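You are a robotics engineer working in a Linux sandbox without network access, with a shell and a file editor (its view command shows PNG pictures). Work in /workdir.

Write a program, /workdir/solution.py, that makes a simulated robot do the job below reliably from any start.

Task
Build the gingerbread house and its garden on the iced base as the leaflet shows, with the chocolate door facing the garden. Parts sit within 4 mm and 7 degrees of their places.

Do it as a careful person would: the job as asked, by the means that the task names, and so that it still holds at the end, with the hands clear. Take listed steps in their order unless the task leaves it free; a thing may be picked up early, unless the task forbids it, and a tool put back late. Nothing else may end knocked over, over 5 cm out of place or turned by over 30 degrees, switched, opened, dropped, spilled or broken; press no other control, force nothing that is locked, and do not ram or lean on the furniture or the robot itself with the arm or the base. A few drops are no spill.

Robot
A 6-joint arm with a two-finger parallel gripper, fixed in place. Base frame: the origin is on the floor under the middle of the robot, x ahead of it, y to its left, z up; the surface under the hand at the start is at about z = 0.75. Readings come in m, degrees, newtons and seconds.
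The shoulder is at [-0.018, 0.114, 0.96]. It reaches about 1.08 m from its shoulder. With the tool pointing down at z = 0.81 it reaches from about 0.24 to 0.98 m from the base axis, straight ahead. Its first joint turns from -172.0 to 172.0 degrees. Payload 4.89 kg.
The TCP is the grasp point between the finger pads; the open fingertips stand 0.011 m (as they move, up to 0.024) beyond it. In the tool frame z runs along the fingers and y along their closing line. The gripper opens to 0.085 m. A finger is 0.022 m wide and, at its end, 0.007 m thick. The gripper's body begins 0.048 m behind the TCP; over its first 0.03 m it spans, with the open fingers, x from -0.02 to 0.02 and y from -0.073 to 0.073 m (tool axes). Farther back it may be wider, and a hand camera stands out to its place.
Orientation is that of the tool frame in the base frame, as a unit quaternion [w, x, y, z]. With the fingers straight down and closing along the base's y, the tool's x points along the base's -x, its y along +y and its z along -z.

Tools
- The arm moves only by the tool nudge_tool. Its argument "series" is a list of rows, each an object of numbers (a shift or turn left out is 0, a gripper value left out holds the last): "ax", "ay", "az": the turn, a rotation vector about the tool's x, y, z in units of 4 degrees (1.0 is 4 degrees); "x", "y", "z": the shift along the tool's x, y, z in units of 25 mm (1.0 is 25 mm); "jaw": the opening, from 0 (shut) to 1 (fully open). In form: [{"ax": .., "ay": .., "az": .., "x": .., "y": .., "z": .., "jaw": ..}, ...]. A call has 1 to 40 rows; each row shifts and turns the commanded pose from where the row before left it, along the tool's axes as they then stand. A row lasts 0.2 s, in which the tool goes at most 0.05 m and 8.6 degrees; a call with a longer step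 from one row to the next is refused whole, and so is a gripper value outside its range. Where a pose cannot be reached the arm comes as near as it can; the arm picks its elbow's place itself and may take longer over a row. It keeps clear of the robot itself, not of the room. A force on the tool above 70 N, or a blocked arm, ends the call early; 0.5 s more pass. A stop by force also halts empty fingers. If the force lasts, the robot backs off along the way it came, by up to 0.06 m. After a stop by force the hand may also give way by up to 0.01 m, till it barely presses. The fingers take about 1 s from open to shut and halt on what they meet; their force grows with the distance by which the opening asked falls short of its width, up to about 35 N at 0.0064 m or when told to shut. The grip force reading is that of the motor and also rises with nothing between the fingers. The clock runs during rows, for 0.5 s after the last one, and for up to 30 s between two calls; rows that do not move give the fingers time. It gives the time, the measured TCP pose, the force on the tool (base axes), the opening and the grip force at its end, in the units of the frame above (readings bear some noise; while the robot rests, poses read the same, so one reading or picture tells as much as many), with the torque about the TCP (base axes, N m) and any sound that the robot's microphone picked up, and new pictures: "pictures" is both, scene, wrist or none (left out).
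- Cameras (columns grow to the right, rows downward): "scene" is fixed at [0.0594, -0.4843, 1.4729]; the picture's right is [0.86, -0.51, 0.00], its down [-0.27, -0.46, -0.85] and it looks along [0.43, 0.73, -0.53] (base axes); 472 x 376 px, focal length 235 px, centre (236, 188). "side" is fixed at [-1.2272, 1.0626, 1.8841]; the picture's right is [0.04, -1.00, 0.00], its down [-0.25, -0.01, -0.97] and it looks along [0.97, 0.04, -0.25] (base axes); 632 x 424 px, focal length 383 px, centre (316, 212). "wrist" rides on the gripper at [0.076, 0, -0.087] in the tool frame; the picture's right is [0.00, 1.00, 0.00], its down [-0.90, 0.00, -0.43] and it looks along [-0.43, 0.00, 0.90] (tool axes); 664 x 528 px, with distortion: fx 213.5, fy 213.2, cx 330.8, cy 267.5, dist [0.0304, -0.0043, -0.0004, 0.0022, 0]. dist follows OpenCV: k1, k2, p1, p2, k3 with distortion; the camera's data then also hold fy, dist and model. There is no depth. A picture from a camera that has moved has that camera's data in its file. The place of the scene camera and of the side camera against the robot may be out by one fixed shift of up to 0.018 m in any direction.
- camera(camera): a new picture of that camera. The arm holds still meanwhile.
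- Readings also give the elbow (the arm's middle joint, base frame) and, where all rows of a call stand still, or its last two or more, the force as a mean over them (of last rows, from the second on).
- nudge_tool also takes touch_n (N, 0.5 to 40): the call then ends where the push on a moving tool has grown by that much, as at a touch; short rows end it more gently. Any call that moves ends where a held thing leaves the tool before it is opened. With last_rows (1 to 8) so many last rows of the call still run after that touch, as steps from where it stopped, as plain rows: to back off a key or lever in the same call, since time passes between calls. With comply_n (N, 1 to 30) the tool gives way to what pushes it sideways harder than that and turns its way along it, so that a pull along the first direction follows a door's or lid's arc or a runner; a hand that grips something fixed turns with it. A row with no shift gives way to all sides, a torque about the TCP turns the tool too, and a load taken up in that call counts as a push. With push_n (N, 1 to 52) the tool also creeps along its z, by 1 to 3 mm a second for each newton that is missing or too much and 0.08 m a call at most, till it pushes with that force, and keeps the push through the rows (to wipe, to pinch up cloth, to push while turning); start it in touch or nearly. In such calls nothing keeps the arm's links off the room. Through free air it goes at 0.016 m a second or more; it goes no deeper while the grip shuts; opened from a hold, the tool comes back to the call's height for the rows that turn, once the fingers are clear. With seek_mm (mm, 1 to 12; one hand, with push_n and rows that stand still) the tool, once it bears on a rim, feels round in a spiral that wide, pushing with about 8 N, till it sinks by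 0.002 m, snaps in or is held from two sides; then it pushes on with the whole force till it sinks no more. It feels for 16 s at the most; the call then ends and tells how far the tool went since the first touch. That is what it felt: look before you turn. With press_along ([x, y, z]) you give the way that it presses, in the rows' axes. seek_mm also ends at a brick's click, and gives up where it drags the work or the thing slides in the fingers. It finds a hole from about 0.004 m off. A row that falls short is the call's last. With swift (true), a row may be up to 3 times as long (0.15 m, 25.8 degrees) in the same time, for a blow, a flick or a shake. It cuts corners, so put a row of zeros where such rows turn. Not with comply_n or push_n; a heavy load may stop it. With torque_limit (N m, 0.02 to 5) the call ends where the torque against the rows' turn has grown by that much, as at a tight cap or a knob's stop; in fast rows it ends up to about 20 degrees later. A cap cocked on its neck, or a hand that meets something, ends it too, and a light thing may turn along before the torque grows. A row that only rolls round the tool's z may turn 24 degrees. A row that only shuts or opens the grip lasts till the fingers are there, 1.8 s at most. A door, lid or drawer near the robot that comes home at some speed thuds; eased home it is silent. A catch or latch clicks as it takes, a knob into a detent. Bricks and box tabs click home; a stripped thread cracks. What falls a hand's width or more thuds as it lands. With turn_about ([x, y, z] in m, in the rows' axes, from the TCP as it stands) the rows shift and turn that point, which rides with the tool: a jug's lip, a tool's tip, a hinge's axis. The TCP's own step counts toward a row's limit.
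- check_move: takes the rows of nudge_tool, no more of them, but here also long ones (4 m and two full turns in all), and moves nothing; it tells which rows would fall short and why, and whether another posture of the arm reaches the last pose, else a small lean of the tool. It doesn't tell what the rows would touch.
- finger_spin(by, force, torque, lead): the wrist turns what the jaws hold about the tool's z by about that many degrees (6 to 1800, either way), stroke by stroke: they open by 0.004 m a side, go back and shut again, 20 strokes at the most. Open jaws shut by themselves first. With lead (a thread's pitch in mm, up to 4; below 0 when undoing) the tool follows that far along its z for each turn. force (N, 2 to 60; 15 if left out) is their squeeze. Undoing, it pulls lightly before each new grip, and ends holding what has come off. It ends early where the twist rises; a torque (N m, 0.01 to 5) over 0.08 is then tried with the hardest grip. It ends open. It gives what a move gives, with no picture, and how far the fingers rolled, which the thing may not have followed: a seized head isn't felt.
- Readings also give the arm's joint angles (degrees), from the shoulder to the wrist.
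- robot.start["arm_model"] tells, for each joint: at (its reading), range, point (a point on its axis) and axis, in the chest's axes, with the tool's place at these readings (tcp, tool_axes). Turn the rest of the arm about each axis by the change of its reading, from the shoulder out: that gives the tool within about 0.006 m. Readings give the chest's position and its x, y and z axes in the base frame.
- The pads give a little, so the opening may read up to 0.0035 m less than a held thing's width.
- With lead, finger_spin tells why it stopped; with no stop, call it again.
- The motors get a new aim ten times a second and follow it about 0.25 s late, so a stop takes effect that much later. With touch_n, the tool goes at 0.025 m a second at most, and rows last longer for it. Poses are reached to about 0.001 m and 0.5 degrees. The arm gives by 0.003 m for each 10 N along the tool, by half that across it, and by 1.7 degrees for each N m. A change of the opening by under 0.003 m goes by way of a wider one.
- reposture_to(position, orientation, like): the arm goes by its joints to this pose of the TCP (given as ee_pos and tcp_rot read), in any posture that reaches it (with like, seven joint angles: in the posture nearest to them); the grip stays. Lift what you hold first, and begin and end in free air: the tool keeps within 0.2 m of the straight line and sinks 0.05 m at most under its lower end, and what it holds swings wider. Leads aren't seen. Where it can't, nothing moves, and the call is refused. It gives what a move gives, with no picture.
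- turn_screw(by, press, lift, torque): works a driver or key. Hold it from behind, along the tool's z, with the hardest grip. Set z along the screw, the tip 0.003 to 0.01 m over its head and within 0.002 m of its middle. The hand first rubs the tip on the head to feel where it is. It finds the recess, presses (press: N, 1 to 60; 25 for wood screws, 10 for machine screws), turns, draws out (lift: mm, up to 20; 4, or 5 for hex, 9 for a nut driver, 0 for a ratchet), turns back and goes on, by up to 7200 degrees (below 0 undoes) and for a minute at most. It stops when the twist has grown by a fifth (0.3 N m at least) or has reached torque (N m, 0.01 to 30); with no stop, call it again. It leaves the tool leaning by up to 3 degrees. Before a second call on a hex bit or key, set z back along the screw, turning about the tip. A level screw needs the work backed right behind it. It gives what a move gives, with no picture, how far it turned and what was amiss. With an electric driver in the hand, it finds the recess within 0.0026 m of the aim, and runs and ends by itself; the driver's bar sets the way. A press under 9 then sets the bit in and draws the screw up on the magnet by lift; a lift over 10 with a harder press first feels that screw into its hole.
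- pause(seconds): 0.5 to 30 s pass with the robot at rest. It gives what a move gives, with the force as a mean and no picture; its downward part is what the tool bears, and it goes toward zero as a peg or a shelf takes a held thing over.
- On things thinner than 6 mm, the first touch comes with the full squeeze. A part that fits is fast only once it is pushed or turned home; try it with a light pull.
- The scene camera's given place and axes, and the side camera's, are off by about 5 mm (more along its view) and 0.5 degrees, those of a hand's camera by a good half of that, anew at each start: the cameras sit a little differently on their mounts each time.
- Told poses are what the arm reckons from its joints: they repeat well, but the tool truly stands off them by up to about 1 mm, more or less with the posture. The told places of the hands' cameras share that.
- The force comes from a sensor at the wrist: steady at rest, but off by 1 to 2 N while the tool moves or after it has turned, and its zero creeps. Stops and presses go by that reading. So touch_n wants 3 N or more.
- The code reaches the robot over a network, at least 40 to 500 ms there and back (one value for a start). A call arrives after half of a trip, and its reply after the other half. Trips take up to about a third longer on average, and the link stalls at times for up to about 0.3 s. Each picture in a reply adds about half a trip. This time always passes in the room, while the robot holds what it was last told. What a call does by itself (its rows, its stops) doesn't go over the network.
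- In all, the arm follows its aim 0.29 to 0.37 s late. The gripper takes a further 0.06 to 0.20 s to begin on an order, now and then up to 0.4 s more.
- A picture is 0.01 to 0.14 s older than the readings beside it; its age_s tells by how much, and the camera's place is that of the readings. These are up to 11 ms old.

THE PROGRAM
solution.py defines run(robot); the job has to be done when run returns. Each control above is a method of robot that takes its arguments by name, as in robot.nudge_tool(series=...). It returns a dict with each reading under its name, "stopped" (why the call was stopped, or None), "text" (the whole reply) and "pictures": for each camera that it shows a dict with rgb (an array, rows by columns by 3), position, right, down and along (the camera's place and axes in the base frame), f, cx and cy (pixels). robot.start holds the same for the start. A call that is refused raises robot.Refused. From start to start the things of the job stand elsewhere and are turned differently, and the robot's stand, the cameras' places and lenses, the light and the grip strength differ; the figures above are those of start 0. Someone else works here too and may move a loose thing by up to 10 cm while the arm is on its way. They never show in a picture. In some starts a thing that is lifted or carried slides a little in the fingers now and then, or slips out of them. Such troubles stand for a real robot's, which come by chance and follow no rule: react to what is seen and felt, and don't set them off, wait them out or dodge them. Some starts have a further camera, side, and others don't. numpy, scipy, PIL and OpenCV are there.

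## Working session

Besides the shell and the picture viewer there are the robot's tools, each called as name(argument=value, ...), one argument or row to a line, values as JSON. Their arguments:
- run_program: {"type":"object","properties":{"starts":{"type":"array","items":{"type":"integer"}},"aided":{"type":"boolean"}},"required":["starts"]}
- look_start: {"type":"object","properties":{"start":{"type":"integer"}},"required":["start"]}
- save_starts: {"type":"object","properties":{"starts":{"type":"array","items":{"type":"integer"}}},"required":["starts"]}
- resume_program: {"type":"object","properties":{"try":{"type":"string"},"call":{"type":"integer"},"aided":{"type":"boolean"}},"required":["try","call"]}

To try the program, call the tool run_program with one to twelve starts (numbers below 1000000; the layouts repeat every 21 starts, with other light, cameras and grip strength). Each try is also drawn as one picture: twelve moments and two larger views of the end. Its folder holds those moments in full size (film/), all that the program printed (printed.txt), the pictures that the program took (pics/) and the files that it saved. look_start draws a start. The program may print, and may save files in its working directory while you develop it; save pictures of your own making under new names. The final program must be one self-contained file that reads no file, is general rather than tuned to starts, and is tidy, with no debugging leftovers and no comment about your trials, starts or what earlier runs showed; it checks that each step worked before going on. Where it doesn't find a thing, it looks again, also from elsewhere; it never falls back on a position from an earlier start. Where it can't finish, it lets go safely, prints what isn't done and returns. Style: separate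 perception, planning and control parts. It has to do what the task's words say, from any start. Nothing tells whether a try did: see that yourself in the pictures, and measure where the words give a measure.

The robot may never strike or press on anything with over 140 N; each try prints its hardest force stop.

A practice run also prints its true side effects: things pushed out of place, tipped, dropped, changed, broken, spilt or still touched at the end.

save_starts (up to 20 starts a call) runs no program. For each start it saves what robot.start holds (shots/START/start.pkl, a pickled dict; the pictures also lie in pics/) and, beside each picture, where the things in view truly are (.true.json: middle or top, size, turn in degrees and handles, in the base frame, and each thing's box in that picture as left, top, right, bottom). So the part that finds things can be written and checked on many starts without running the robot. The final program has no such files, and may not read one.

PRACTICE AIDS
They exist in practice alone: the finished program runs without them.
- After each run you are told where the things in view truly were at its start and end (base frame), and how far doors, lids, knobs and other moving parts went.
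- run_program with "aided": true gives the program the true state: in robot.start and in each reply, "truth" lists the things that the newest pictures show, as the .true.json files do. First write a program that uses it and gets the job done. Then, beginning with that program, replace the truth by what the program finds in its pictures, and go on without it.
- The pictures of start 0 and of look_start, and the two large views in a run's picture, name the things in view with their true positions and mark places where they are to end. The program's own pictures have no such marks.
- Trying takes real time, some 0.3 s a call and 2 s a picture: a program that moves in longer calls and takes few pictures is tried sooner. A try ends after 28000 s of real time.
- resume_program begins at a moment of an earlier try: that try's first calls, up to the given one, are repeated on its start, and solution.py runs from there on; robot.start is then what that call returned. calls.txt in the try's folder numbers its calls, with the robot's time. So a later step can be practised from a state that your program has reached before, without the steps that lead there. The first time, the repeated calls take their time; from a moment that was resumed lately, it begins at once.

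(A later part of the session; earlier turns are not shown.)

run_program(
  starts=[230,231,232,234,235,236,237,238,239,240,245,241],
)

```text
start 230: the program ran to its end; ended at 1217 s after 517 calls; force stops 0; side effects: none; picture: runs/043_start230/film.png
truly, at the start (base frame, m): gingerbread wall middle [0.339, 0.46, 0.794], turned -135.0 degrees; door gable middle [0.271, 0.528, 0.808], turned -135.0 degrees; roof panel middle [0.212, 0.354, 0.772], turned 135.0 degrees; biscuit tree middle [0.594, 0.205, 0.799], turned -135.0 degrees; biscuit fence middle [0.661, 0.138, 0.78], turned -135.0 degrees; cake pop middle [0.523, 0.118, 0.766], turned 165.0 degrees; gingerbread wall middle [0.308, 0.491, 0.794], turned -135.0 degrees; plain gable middle [0.237, 0.562, 0.808], turned -135.0 degrees; roof panel middle [0.124, 0.442, 0.772], turned 135.0 degrees; biscuit tree middle [0.626, 0.173, 0.799], turned -135.0 degrees; biscuit fence middle [0.693, 0.106, 0.78], turned -135.0 degrees; cake pop middle [0.351, 0.103, 0.763], turned 87.0 degrees; candy stick middle [0.513, 0.025, 0.77], turned 45.0 degrees; iced base middle [0.428, 0.293, 0.767], turned -45.0 degrees; grey pastry board middle [0.414, 0.279, 0.761], turned -45.0 degrees; gingerbread leaflet middle [0.595, 0.547, 0.883], turned -50.0 degrees
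truly, at the end (base frame, m): gingerbread wall middle [0.487, 0.291, 0.801], turned -135.0 degrees; door gable middle [0.425, 0.291, 0.826], turned -45.0 degrees; roof panel middle [0.488, 0.289, 0.859], turned 135.0 degrees; biscuit tree middle [0.332, 0.319, 0.806], turned 135.0 degrees; biscuit fence middle [0.311, 0.265, 0.787], turned 135.0 degrees; cake pop middle [0.362, 0.278, 0.796], turned 157.0 degrees; gingerbread wall middle [0.426, 0.352, 0.801], turned -135.0 degrees; plain gable middle [0.486, 0.353, 0.826], turned 135.0 degrees; roof panel middle [0.423, 0.354, 0.859], turned 135.0 degrees; biscuit tree middle [0.453, 0.197, 0.806], turned -45.0 degrees; biscuit fence middle [0.399, 0.177, 0.787], turned -45.0 degrees; cake pop middle [0.412, 0.227, 0.796], turned -172.0 degrees; candy stick middle [0.455, 0.321, 0.884], turned 135.0 degrees; iced base middle [0.428, 0.293, 0.767], turned -45.0 degrees; grey pastry board middle [0.414, 0.279, 0.761], turned -45.0 degrees; gingerbread leaflet middle [0.595, 0.547, 0.883], turned -50.0 degrees
The house and its garden are built.

start 231: the program ran to its end; ended at 1348 s after 552 calls; force stops 0; side effects: none; picture: runs/043_start231/film.png
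truly, at the start (base frame, m): gingerbread wall middle [0.481, 0.389, 0.794], turned -135.0 degrees; door gable middle [0.413, 0.457, 0.808], turned -135.0 degrees; roof panel middle [0.354, 0.283, 0.772], turned 135.0 degrees; biscuit tree middle [0.735, 0.134, 0.799], turned -135.0 degrees; biscuit fence middle [0.803, 0.067, 0.78], turned -135.0 degrees; cake pop middle [0.686, 0.091, 0.766], turned -84.0 degrees; gingerbread wall middle [0.449, 0.421, 0.794], turned -135.0 degrees; plain gable middle [0.378, 0.491, 0.808], turned -135.0 degrees; roof panel middle [0.265, 0.371, 0.772], turned 135.0 degrees; biscuit tree middle [0.767, 0.103, 0.799], turned -135.0 degrees; biscuit fence middle [0.834, 0.035, 0.78], turned -135.0 degrees; cake pop middle [0.732, -0.011, 0.791], turned 135.0 degrees; candy stick middle [0.654, -0.046, 0.77], turned 45.0 degrees; iced base middle [0.569, 0.223, 0.767], turned -45.0 degrees; grey pastry board middle [0.555, 0.209, 0.761], turned -45.0 degrees
truly, at the end (base frame, m): gingerbread wall middle [0.627, 0.22, 0.801], turned -135.0 degrees; door gable middle [0.566, 0.22, 0.826], turned -45.0 degrees; roof panel middle [0.63, 0.218, 0.859], turned 135.0 degrees; biscuit tree middle [0.473, 0.249, 0.806], turned 135.0 degrees; biscuit fence middle [0.452, 0.194, 0.787], turned 135.0 degrees; cake pop middle [0.502, 0.207, 0.796], turned 174.0 degrees; gingerbread wall middle [0.567, 0.281, 0.801], turned -135.0 degrees; plain gable middle [0.627, 0.281, 0.826], turned 135.0 degrees; roof panel middle [0.564, 0.284, 0.859], turned 135.0 degrees; biscuit tree middle [0.595, 0.127, 0.806], turned -45.0 degrees; biscuit fence middle [0.541, 0.106, 0.787], turned -45.0 degrees; cake pop middle [0.554, 0.156, 0.796], turned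 121.0 degrees; candy stick middle [0.597, 0.251, 0.884], turned -45.0 degrees; iced base middle [0.569, 0.223, 0.767], turned -45.0 degrees; grey pastry board middle [0.555, 0.209, 0.761], turned -45.0 degrees; gingerbread leaflet middle [0.763, 0.476, 0.883], turned -41.0 degrees
The house and its garden are built.

start 232: the program ran to its end; ended at 992 s after 367 calls; force stops 0; side effects: none; picture: runs/043_start232/film.png
truly, at the start (base frame, m): gingerbread wall middle [0.552, 0.53, 0.794], turned -135.0 degrees; door gable middle [0.483, 0.599, 0.808], turned -135.0 degrees; roof panel middle [0.424, 0.424, 0.772], turned 135.0 degrees; biscuit tree middle [0.806, 0.276, 0.799], turned -135.0 degrees; biscuit fence middle [0.873, 0.209, 0.78], turned -135.0 degrees; cake pop middle [0.558, 0.193, 0.766], turned -113.0 degrees; gingerbread wall middle [0.52, 0.562, 0.794], turned -135.0 degrees; plain gable middle [0.449, 0.633, 0.808], turned -135.0 degrees; roof panel middle [0.336, 0.513, 0.772], turned 135.0 degrees; biscuit tree middle [0.838, 0.244, 0.799], turned -135.0 degrees; biscuit fence middle [0.905, 0.177, 0.78], turned -135.0 degrees; cake pop middle [0.8, 0.317, 0.766], turned 134.0 degrees; candy stick middle [0.725, 0.095, 0.77], turned 45.0 degrees; iced base middle [0.64, 0.364, 0.767], turned -45.0 degrees; grey pastry board middle [0.626, 0.35, 0.761], turned -45.0 degrees
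truly, at the end (base frame, m): gingerbread wall middle [0.698, 0.362, 0.801], turned -135.0 degrees; door gable middle [0.636, 0.361, 0.826], turned -45.0 degrees; roof panel middle [0.701, 0.36, 0.859], turned 135.0 degrees; biscuit tree middle [0.544, 0.39, 0.806], turned 135.0 degrees; biscuit fence middle [0.873, 0.209, 0.78], turned -135.0 degrees; cake pop middle [0.558, 0.193, 0.766], turned -113.0 degrees; gingerbread wall middle [0.638, 0.423, 0.801], turned -135.0 degrees; plain gable middle [0.698, 0.423, 0.826], turned 135.0 degrees; roof panel middle [0.635, 0.425, 0.859], turned 135.0 degrees; biscuit tree middle [0.666, 0.268, 0.806], turned -45.0 degrees; biscuit fence middle [0.905, 0.177, 0.78], turned -135.0 degrees; cake pop middle [0.58, 0.361, 0.801], turned 154.0 degrees; candy stick middle [0.668, 0.392, 0.884], turned 135.0 degrees; iced base middle [0.64, 0.364, 0.767], turned -45.0 degrees; grey pastry board middle [0.626, 0.35, 0.761], turned -45.0 degrees; gingerbread leaflet middle [0.855, 0.587, 0.883], turned -34.0 degrees
Stopped because there is no room to grip it.  Not in place: cake pop, cake pop, fence, fence.

start 234: the program ran to its end; ended at 1158 s after 478 calls; force stops 0; side effects: none; picture: runs/043_start234/film.png
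truly, at the start (base frame, m): gingerbread wall middle [0.481, 0.53, 0.794], turned -135.0 degrees; door gable middle [0.413, 0.599, 0.808], turned -135.0 degrees; roof panel middle [0.354, 0.424, 0.772], turned 135.0 degrees; biscuit tree middle [0.735, 0.276, 0.799], turned -135.0 degrees; biscuit fence middle [0.803, 0.209, 0.78], turned -135.0 degrees; cake pop middle [0.806, 0.336, 0.763], turned -21.0 degrees; gingerbread wall middle [0.449, 0.562, 0.794], turned -135.0 degrees; plain gable middle [0.378, 0.633, 0.808], turned -135.0 degrees; roof panel middle [0.265, 0.513, 0.772], turned 135.0 degrees; biscuit tree middle [0.767, 0.244, 0.799], turned -135.0 degrees; biscuit fence middle [0.834, 0.177, 0.78], turned -135.0 degrees; cake pop middle [0.732, 0.131, 0.791], turned 135.0 degrees; candy stick middle [0.654, 0.095, 0.77], turned 45.0 degrees; grey pastry board middle [0.555, 0.35, 0.761], turned -45.0 degrees; iced base middle [0.569, 0.364, 0.767], turned -45.0 degrees
truly, at the end (base frame, m): gingerbread wall middle [0.628, 0.362, 0.801], turned -135.0 degrees; door gable middle [0.566, 0.361, 0.826], turned -45.0 degrees; roof panel middle [0.63, 0.36, 0.859], turned 135.0 degrees; biscuit tree middle [0.473, 0.39, 0.806], turned 135.0 degrees; biscuit fence middle [0.452, 0.335, 0.787], turned 135.0 degrees; cake pop middle [0.503, 0.348, 0.796], turned 122.0 degrees; gingerbread wall middle [0.567, 0.422, 0.801], turned -135.0 degrees; plain gable middle [0.628, 0.423, 0.826], turned 135.0 degrees; roof panel middle [0.564, 0.425, 0.859], turned 135.0 degrees; biscuit tree middle [0.595, 0.268, 0.806], turned -45.0 degrees; biscuit fence middle [0.541, 0.248, 0.787], turned -45.0 degrees; cake pop middle [0.554, 0.297, 0.796], turned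 120.0 degrees; candy stick middle [0.597, 0.392, 0.884], turned 135.0 degrees; iced base middle [0.569, 0.364, 0.767], turned -45.0 degrees; grey pastry board middle [0.555, 0.35, 0.761], turned -45.0 degrees; gingerbread leaflet middle [0.739, 0.625, 0.883], turned -39.0 degrees
The house and its garden are built.

start 235: the program ran to its end; ended at 833 s after 273 calls; force stops 0; side effects: none; picture: runs/043_start235/film.png
truly, at the start (base frame, m): gingerbread wall middle [0.481, 0.53, 0.794], turned -135.0 degrees; door gable middle [0.413, 0.599, 0.808], turned -135.0 degrees; roof panel middle [0.354, 0.424, 0.772], turned 135.0 degrees; biscuit tree middle [0.735, 0.276, 0.799], turned -135.0 degrees; biscuit fence middle [0.803, 0.209, 0.78], turned -135.0 degrees; cake pop middle [0.655, 0.172, 0.773], turned -74.0 degrees; gingerbread wall middle [0.449, 0.562, 0.794], turned -135.0 degrees; plain gable middle [0.378, 0.633, 0.808], turned -135.0 degrees; roof panel middle [0.265, 0.513, 0.772], turned 135.0 degrees; biscuit tree middle [0.767, 0.244, 0.799], turned -135.0 degrees; biscuit fence middle [0.834, 0.177, 0.78], turned -135.0 degrees; cake pop middle [0.428, 0.239, 0.761], turned -81.0 degrees; candy stick middle [0.654, 0.095, 0.77], turned 45.0 degrees; iced base middle [0.569, 0.364, 0.767], turned -45.0 degrees; grey pastry board middle [0.555, 0.35, 0.761], turned -45.0 degrees
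truly, at the end (base frame, m): gingerbread wall middle [0.628, 0.362, 0.801], turned -135.0 degrees; door gable middle [0.566, 0.36, 0.826], turned -45.0 degrees; roof panel middle [0.63, 0.359, 0.859], turned 135.0 degrees; biscuit tree middle [0.735, 0.276, 0.799], turned -135.0 degrees; biscuit fence middle [0.803, 0.209, 0.78], turned -135.0 degrees; cake pop middle [0.657, 0.17, 0.773], turned -75.0 degrees; gingerbread wall middle [0.567, 0.423, 0.801], turned -135.0 degrees; plain gable middle [0.628, 0.423, 0.826], turned 135.0 degrees; roof panel middle [0.565, 0.425, 0.859], turned 135.0 degrees; biscuit tree middle [0.767, 0.244, 0.799], turned -135.0 degrees; biscuit fence middle [0.834, 0.177, 0.78], turned -135.0 degrees; cake pop middle [0.428, 0.239, 0.761], turned -81.0 degrees; candy stick middle [0.662, 0.144, 0.776], turned -158.0 degrees; iced base middle [0.569, 0.364, 0.767], turned -45.0 degrees; grey pastry board middle [0.555, 0.35, 0.761], turned -45.0 degrees
Stopped because a candy stick was not found.  Not in place: candy stick, tree, tree, cake pop, cake pop, fence, fence.

start 236: the program ran to its end; ended at 992 s after 421 calls; force stops 0; side effects: none; picture: runs/043_start236/film.png
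truly, at the start (base frame, m): gingerbread wall middle [0.481, 0.53, 0.794], turned -135.0 degrees; door gable middle [0.413, 0.599, 0.808], turned -135.0 degrees; roof panel middle [0.354, 0.424, 0.772], turned 135.0 degrees; biscuit tree middle [0.735, 0.276, 0.799], turned -135.0 degrees; gingerbread wall middle [0.449, 0.562, 0.794], turned -135.0 degrees; plain gable middle [0.378, 0.633, 0.808], turned -135.0 degrees; roof panel middle [0.265, 0.513, 0.772], turned 135.0 degrees; biscuit tree middle [0.767, 0.244, 0.799], turned -135.0 degrees; cake pop middle [0.533, 0.161, 0.766], turned -94.0 degrees; candy stick middle [0.654, 0.095, 0.77], turned 45.0 degrees; iced base middle [0.569, 0.364, 0.767], turned -45.0 degrees; grey pastry board middle [0.555, 0.35, 0.761], turned -45.0 degrees
truly, at the end (base frame, m): gingerbread wall middle [0.628, 0.362, 0.801], turned -135.0 degrees; door gable middle [0.566, 0.361, 0.826], turned -45.0 degrees; roof panel middle [0.631, 0.36, 0.859], turned 135.0 degrees; biscuit tree middle [0.473, 0.389, 0.806], turned 135.0 degrees; biscuit fence middle [0.452, 0.335, 0.787], turned 135.0 degrees; cake pop middle [0.502, 0.349, 0.796], turned -91.0 degrees; gingerbread wall middle [0.567, 0.423, 0.801], turned -135.0 degrees; plain gable middle [0.627, 0.423, 0.826], turned 135.0 degrees; roof panel middle [0.565, 0.425, 0.859], turned 135.0 degrees; biscuit tree middle [0.595, 0.268, 0.806], turned -45.0 degrees; biscuit fence middle [0.54, 0.247, 0.787], turned -45.0 degrees; cake pop middle [0.554, 0.298, 0.796], turned 114.0 degrees; candy stick middle [0.597, 0.392, 0.884], turned 135.0 degrees; iced base middle [0.569, 0.364, 0.767], turned -45.0 degrees; grey pastry board middle [0.555, 0.35, 0.761], turned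 -45.0 degrees; gingerbread leaflet middle [0.77, 0.589, 0.883], turned -54.0 degrees
The house and its garden are built.

start 237: the program ran to its end; ended at 1066 s after 503 calls; force stops 0; side effects: none; picture: runs/043_start237/film.png
truly, at the start (base frame, m): gingerbread wall middle [0.481, 0.46, 0.794], turned -135.0 degrees; door gable middle [0.413, 0.528, 0.808], turned -135.0 degrees; roof panel middle [0.354, 0.354, 0.772], turned 135.0 degrees; biscuit tree middle [0.735, 0.205, 0.799], turned -135.0 degrees; biscuit fence middle [0.803, 0.138, 0.78], turned -135.0 degrees; cake pop middle [0.583, 0.025, 0.766], turned -146.0 degrees; gingerbread wall middle [0.449, 0.491, 0.794], turned -135.0 degrees; plain gable middle [0.378, 0.562, 0.808], turned -135.0 degrees; roof panel middle [0.265, 0.442, 0.772], turned 135.0 degrees; biscuit tree middle [0.767, 0.173, 0.799], turned -135.0 degrees; biscuit fence middle [0.834, 0.106, 0.78], turned -135.0 degrees; cake pop middle [0.517, 0.111, 0.766], turned 98.0 degrees; candy stick middle [0.654, 0.025, 0.77], turned 45.0 degrees; grey pastry board middle [0.555, 0.279, 0.761], turned -45.0 degrees; iced base middle [0.569, 0.293, 0.767], turned -45.0 degrees
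truly, at the end (base frame, m): gingerbread wall middle [0.628, 0.291, 0.801], turned -135.0 degrees; door gable middle [0.566, 0.29, 0.826], turned -45.0 degrees; roof panel middle [0.63, 0.288, 0.859], turned 135.0 degrees; biscuit tree middle [0.473, 0.319, 0.806], turned 135.0 degrees; biscuit fence middle [0.452, 0.264, 0.787], turned 135.0 degrees; cake pop middle [0.554, 0.227, 0.796], turned 109.0 degrees; gingerbread wall middle [0.568, 0.352, 0.801], turned -135.0 degrees; plain gable middle [0.628, 0.352, 0.826], turned -45.0 degrees; roof panel middle [0.565, 0.354, 0.859], turned 135.0 degrees; biscuit tree middle [0.595, 0.197, 0.806], turned -45.0 degrees; biscuit fence middle [0.54, 0.176, 0.787], turned -45.0 degrees; cake pop middle [0.503, 0.278, 0.796], turned 142.0 degrees; candy stick middle [0.598, 0.321, 0.884], turned 135.0 degrees; iced base middle [0.569, 0.293, 0.767], turned -45.0 degrees; grey pastry board middle [0.555, 0.279, 0.761], turned -45.0 degrees; gingerbread leaflet middle [0.761, 0.495, 0.883], turned -41.0 degrees
The house and its garden are built.

start 238: the program ran to its end; ended at 1230 s after 538 calls; force stops 0; side effects: none; picture: runs/043_start238/film.png
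truly, at the start (base frame, m): gingerbread wall middle [0.41, 0.389, 0.794], turned -135.0 degrees; door gable middle [0.342, 0.457, 0.808], turned -135.0 degrees; roof panel middle [0.283, 0.283, 0.772], turned 135.0 degrees; biscuit tree middle [0.665, 0.134, 0.799], turned -135.0 degrees; biscuit fence middle [0.732, 0.067, 0.78], turned -135.0 degrees; cake pop middle [0.645, 0.066, 0.766], turned -153.0 degrees; gingerbread wall middle [0.378, 0.421, 0.794], turned -135.0 degrees; plain gable middle [0.308, 0.491, 0.808], turned -135.0 degrees; roof panel middle [0.194, 0.371, 0.772], turned 135.0 degrees; biscuit tree middle [0.697, 0.103, 0.799], turned -135.0 degrees; biscuit fence middle [0.764, 0.035, 0.78], turned -135.0 degrees; cake pop middle [0.713, 0.188, 0.766], turned -26.0 degrees; candy stick middle [0.583, -0.046, 0.77], turned 45.0 degrees
truly, at the end (base frame, m): gingerbread wall middle [0.557, 0.22, 0.801], turned -135.0 degrees; door gable middle [0.495, 0.219, 0.826], turned -45.0 degrees; roof panel middle [0.56, 0.218, 0.859], turned 135.0 degrees; biscuit tree middle [0.402, 0.249, 0.806], turned 135.0 degrees; biscuit fence middle [0.382, 0.194, 0.787], turned 135.0 degrees; cake pop middle [0.432, 0.207, 0.796], turned 140.0 degrees; gingerbread wall middle [0.496, 0.281, 0.801], turned -135.0 degrees; plain gable middle [0.557, 0.281, 0.826], turned 135.0 degrees; roof panel middle [0.494, 0.283, 0.859], turned 135.0 degrees; biscuit tree middle [0.524, 0.127, 0.806], turned -45.0 degrees; biscuit fence middle [0.47, 0.106, 0.787], turned -45.0 degrees; cake pop middle [0.483, 0.156, 0.796], turned 108.0 degrees; candy stick middle [0.526, 0.25, 0.884], turned 135.0 degrees; iced base middle [0.499, 0.223, 0.767], turned -45.0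 degrees; grey pastry board middle [0.484, 0.209, 0.761], turned -45.0 degrees; gingerbread leaflet middle [0.698, 0.467, 0.883], turned -56.0 degrees
The house and its garden are built.

start 239: the program ran to its end; ended at 1070 s after 453 calls; force stops 0; side effects: none; picture: runs/043_start239/film.png
truly, at the start (base frame, m): gingerbread wall middle [0.481, 0.389, 0.794], turned -135.0 degrees; door gable middle [0.413, 0.457, 0.808], turned -135.0 degrees; roof panel middle [0.354, 0.283, 0.772], turned 135.0 degrees; biscuit tree middle [0.735, 0.134, 0.799], turned -135.0 degrees; biscuit fence middle [0.803, 0.067, 0.78], turned -135.0 degrees; cake pop middle [0.799, 0.17, 0.766], turned -151.0 degrees; gingerbread wall middle [0.449, 0.421, 0.794], turned -135.0 degrees; plain gable middle [0.378, 0.491, 0.808], turned -135.0 degrees; roof panel middle [0.265, 0.371, 0.772], turned 135.0 degrees; biscuit tree middle [0.767, 0.103, 0.799], turned -135.0 degrees; biscuit fence middle [0.834, 0.035, 0.78], turned -135.0 degrees; cake pop middle [0.578, -0.04, 0.764], turned 148.0 degrees; candy stick middle [0.654, -0.046, 0.77], turned 45.0 degrees; iced base middle [0.569, 0.223, 0.767], turned -45.0 degrees; grey pastry board middle [0.555, 0.209, 0.761], turned -45.0 degrees
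truly, at the end (base frame, m): gingerbread wall middle [0.628, 0.221, 0.801], turned -135.0 degrees; door gable middle [0.566, 0.22, 0.826], turned -45.0 degrees; roof panel middle [0.63, 0.219, 0.859], turned 135.0 degrees; biscuit tree middle [0.473, 0.248, 0.806], turned 135.0 degrees; biscuit fence middle [0.453, 0.194, 0.787], turned 135.0 degrees; cake pop middle [0.554, 0.156, 0.796], turned 146.0 degrees; gingerbread wall middle [0.567, 0.282, 0.801], turned -135.0 degrees; plain gable middle [0.628, 0.282, 0.826], turned 135.0 degrees; roof panel middle [0.565, 0.284, 0.859], turned 135.0 degrees; biscuit tree middle [0.595, 0.127, 0.806], turned -45.0 degrees; biscuit fence middle [0.54, 0.106, 0.787], turned -45.0 degrees; cake pop middle [0.503, 0.207, 0.796], turned 173.0 degrees; candy stick middle [0.597, 0.251, 0.884], turned -45.0 degrees; iced base middle [0.569, 0.223, 0.767], turned -45.0 degrees; grey pastry board middle [0.555, 0.209, 0.761], turned -45.0 degrees; gingerbread leaflet middle [0.788, 0.43, 0.883], turned -50.0 degrees
The house and its garden are built.

start 240: the program ran to its end; ended at 1083 s after 486 calls; force stops 0; side effects: none; picture: runs/043_start240/film.png
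truly, at the start (base frame, m): gingerbread wall middle [0.41, 0.46, 0.794], turned -135.0 degrees; door gable middle [0.342, 0.528, 0.808], turned -135.0 degrees; roof panel middle [0.283, 0.354, 0.772], turned 135.0 degrees; biscuit tree middle [0.665, 0.205, 0.799], turned -135.0 degrees; biscuit fence middle [0.732, 0.138, 0.78], turned -135.0 degrees; cake pop middle [0.699, 0.263, 0.766], turned -57.0 degrees; gingerbread wall middle [0.378, 0.491, 0.794], turned -135.0 degrees; plain gable middle [0.308, 0.562, 0.808], turned -135.0 degrees; roof panel middle [0.194, 0.442, 0.772], turned 135.0 degrees; biscuit tree middle [0.697, 0.173, 0.799], turned -135.0 degrees; biscuit fence middle [0.764, 0.106, 0.78], turned -135.0 degrees; cake pop middle [0.476, 0.092, 0.766], turned -24.0 degrees; candy stick middle [0.583, 0.025, 0.77], turned 45.0 degrees
truly, at the end (base frame, m): gingerbread wall middle [0.557, 0.291, 0.801], turned -135.0 degrees; door gable middle [0.495, 0.29, 0.826], turned -45.0 degrees; roof panel middle [0.56, 0.289, 0.859], turned 135.0 degrees; biscuit tree middle [0.403, 0.319, 0.806], turned 135.0 degrees; biscuit fence middle [0.382, 0.264, 0.787], turned 135.0 degrees; cake pop middle [0.432, 0.278, 0.796], turned 110.0 degrees; gingerbread wall middle [0.496, 0.352, 0.801], turned -135.0 degrees; plain gable middle [0.557, 0.352, 0.826], turned 135.0 degrees; roof panel middle [0.494, 0.354, 0.859], turned 135.0 degrees; biscuit tree middle [0.524, 0.197, 0.806], turned -45.0 degrees; biscuit fence middle [0.469, 0.177, 0.787], turned -45.0 degrees; cake pop middle [0.483, 0.227, 0.796], turned 130.0 degrees; candy stick middle [0.526, 0.321, 0.884], turned 135.0 degrees; iced base middle [0.499, 0.293, 0.767], turned -45.0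 degrees; grey pastry board middle [0.484, 0.279, 0.761], turned -45.0 degrees; gingerbread leaflet middle [0.702, 0.494, 0.883], turned -45.0 degrees
The house and its garden are built.

start 245: the program ran to its end; ended at 1058 s after 439 calls; force stops 0; side effects: none; picture: runs/043_start245/film.png
truly, at the start (base frame, m): gingerbread wall middle [0.445, 0.495, 0.794], turned -135.0 degrees; door gable middle [0.377, 0.563, 0.808], turned -135.0 degrees; roof panel middle [0.318, 0.389, 0.772], turned 135.0 degrees; biscuit tree middle [0.7, 0.24, 0.799], turned -135.0 degrees; cake pop middle [0.387, 0.237, 0.766], turned -148.0 degrees; gingerbread wall middle [0.414, 0.527, 0.794], turned -135.0 degrees; plain gable middle [0.343, 0.598, 0.808], turned -135.0 degrees; roof panel middle [0.23, 0.477, 0.772], turned 135.0 degrees; biscuit tree middle [0.732, 0.209, 0.799], turned -135.0 degrees; cake pop middle [0.541, 0.116, 0.766], turned -150.0 degrees; candy stick middle [0.619, 0.06, 0.77], turned 45.0 degrees
truly, at the end (base frame, m): gingerbread wall middle [0.592, 0.326, 0.801], turned -135.0 degrees; door gable middle [0.531, 0.326, 0.826], turned -45.0 degrees; roof panel middle [0.595, 0.325, 0.859], turned 135.0 degrees; biscuit tree middle [0.438, 0.354, 0.806], turned 135.0 degrees; biscuit fence middle [0.418, 0.3, 0.787], turned 135.0 degrees; cake pop middle [0.518, 0.263, 0.796], turned 126.0 degrees; gingerbread wall middle [0.532, 0.387, 0.801], turned -135.0 degrees; plain gable middle [0.592, 0.388, 0.826], turned 135.0 degrees; roof panel middle [0.529, 0.39, 0.859], turned 135.0 degrees; biscuit tree middle [0.559, 0.233, 0.806], turned -45.0 degrees; biscuit fence middle [0.505, 0.212, 0.787],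 turned -45.0 degrees; cake pop middle [0.468, 0.313, 0.796], turned 123.0 degrees; candy stick middle [0.561, 0.357, 0.884], turned -45.0 degrees; iced base middle [0.534, 0.329, 0.767], turned -45.0 degrees; grey pastry board middle [0.52, 0.315, 0.761], turned -45.0 degrees; gingerbread leaflet middle [0.7, 0.537, 0.883], turned -45.0 degrees
The house and its garden are built.

start 241: the program ran to its end; ended at 1572 s after 694 calls; force stops 0; side effects: house pop1 broken; picture: runs/043_start241/film.png
truly, at the start (base frame, m): gingerbread wall middle [0.481, 0.389, 0.794], turned -135.0 degrees; door gable middle [0.413, 0.457, 0.808], turned -135.0 degrees; roof panel middle [0.354, 0.283, 0.772], turned 135.0 degrees; biscuit tree middle [0.735, 0.134, 0.799], turned -135.0 degrees; biscuit fence middle [0.803, 0.067, 0.78], turned -135.0 degrees; cake pop middle [0.653, 0.028, 0.766], turned -129.0 degrees; gingerbread wall middle [0.449, 0.421, 0.794], turned -135.0 degrees; plain gable middle [0.378, 0.491, 0.808], turned -135.0 degrees; roof panel middle [0.265, 0.371, 0.772], turned 135.0 degrees; biscuit tree middle [0.767, 0.103, 0.799], turned -135.0 degrees; biscuit fence middle [0.834, 0.035, 0.78], turned -135.0 degrees; cake pop middle [0.582, -0.019, 0.766], turned 41.0 degrees; candy stick middle [0.654, -0.046, 0.77], turned 45.0 degrees
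truly, at the end (base frame, m): gingerbread wall middle [0.628, 0.22, 0.801], turned -135.0 degrees; door gable middle [0.566, 0.22, 0.826], turned -45.0 degrees; roof panel middle [0.63, 0.218, 0.859], turned 135.0 degrees; biscuit tree middle [0.473, 0.249, 0.806], turned 135.0 degrees; biscuit fence middle [0.452, 0.193, 0.787], turned 135.0 degrees; cake pop middle [0.503, 0.207, 0.796], turned 141.0 degrees; gingerbread wall middle [0.567, 0.281, 0.801], turned -135.0 degrees; plain gable middle [0.628, 0.281, 0.826], turned 135.0 degrees; roof panel middle [0.565, 0.284, 0.859], turned 135.0 degrees; biscuit tree middle [0.595, 0.126, 0.806], turned -45.0 degrees; biscuit fence middle [0.54, 0.106, 0.787], turned -45.0 degrees; cake pop middle [0.557, 0.155, 0.794], turned -173.0 degrees; candy stick middle [0.597, 0.25, 0.884], turned -45.0 degrees; iced base middle [0.569, 0.223, 0.767], turned -45.0 degrees; grey pastry board middle [0.555, 0.209, 0.761], turned -45.0 degrees; gingerbread leaflet middle [0.76, 0.432, 0.883], turned -42.0 degrees
The house and its garden are built.
```

```bash
cd /workdir/runs; for s in 232 235 241; do ls 043_start$s/pics | grep wrist.png | sed 's/_wrist.png//' | tail -75 | paste -sd' '; wc -l 043_start$s/calls.txt; done; cat 043_start232/pics/$(ls 043_start232/pics | grep wrist.json | tail -1); sed -n 8,26p ../dev/lib.py
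```

```text
262 263 264 265 266 267 271 274 275 282 283 284 285 287 288 289 290 291 292 293 294 295 296 297 299 301 304 305 316 317 319 320 321 322 323 324 325 326 327 333 334 338 339 348 349 350 352 353 354 355 360 361 362 386 387 388 390 391 392 393 394 401 402 403 406 407 408 410 411 414 415 416 417 418 419
367 043_start232/calls.txt
220 222 227 228 231 232 237 238 239 240 241 242 246 247 250 251 256 257 258 261 262 263 264 265 267 268 269 270 271 272 273 275 276 277 278 279 280 281 283 284 285 286 287 288 289 290 292 293 294 295 296 297 298 300 301 302 303 304 305 306 307 308 310 311 312 313 314 315 316 317 319 320 321 322 323
273 043_start235/calls.txt
609 622 623 626 627 629 630 631 632 633 640 641 642 649 650 653 654 662 663 664 665 666 667 668 669 670 671 672 673 674 675 676 677 687 688 691 692 707 708 709 710 711 712 713 714 715 716 717 718 719 720 721 723 724 727 728 729 731 732 733 734 735 736 737 738 739 746 747 748 750 751 754 755 756 757
694 043_start241/calls.txt
{"position": [0.4896, 0.2731, 0.9689], "right": [-0.7112, 0.703, 0.0033], "down": [0.6072, 0.6117, 0.5071], "along": [0.3544, 0.3626, -0.8619], "f": 213.5, "cx": 330.8, "cy": 267.5, "fy": 213.2, "dist": [0.0304, -0.0043, -0.0004, 0.0022, 0], "model": "radial", "age_s": 0.036}class Run:
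    def __init__(s,k,start='*'):
        s.dir=rundir(k,start); s.calls={c['n']:c for c in pickle.load(open(s.dir+'/calls.pkl','rb'))}
        s.files=sorted(glob.glob(s.dir+'/pics/*_wrist.png')); s.pics=[n for n,c in s.calls.items() if 'wrist' in c['pictures']]
        s.map=dict(zip(s.pics[::-1],s.files[::-1]))
        s.rig=Rig(s.last['kit'],s.last['mount'],s.last.get('gain',np.ones(3)*1.1))
    def reply(s,n):
        c=dict(s.calls[n]); want=c['pictures']['wrist']['sum']
        k=s.files.index(s.map[n]) if n in s.map else 0
        for f in sorted(s.files,key=lambda f:abs(s.files.index(f)-k)):
            rgb=cv2.imread(f)[:,:,::-1]
            if int(rgb.astype(np.int64).sum())==want: break
        else: raise KeyError('no picture %s'%n)
        c['pictures']={'wrist':dict(c['pictures']['wrist'],rgb=rgb)}; return c
    @property
    def last(s): return s.calls[max(s.calls)]
    @property
    def kit(s): return s.rig.kit
    def shot(s,n): return Shot(s.reply(n),s.rig)
```

```bash
cd /workdir; ls; ls dev; ls -d */ | head -80; wc -l src/*
```

```text
__pycache__
dev
log.txt
pics
runs
shots
solution.py
src
start0
brief.sh
build.sh
cam0.py
ctl0.py
drop.py
drop.sh
ed.py
ev_cover.py
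ev_dent.py
ev_fit.py
ev_follow.py
ev_held.py
ev_held_b.py
ev_hover.py
ev_layouts.py
ev_pop.py
ev_pop2.py
ev_swell.py
exp_drop.py
exp_off.py
exp_stick.py
final_043.py
fitbase.py
kits.pkl
lib.py
mont.py
pops.pkl
src_020
src_030
src_032
src_034
src_035
src_039
src_040
src_043
src_pre_tidy
sum.sh
__pycache__/
dev/
pics/
runs/
shots/
src/
start0/
   256 src/10_geometry.py
   274 src/20_kit.py
   270 src/30_perception.py
   375 src/35_parts.py
   344 src/40_planning.py
   109 src/50_control.py
   412 src/60_job.py
    43 src/90_debug.py
  2083 total
```

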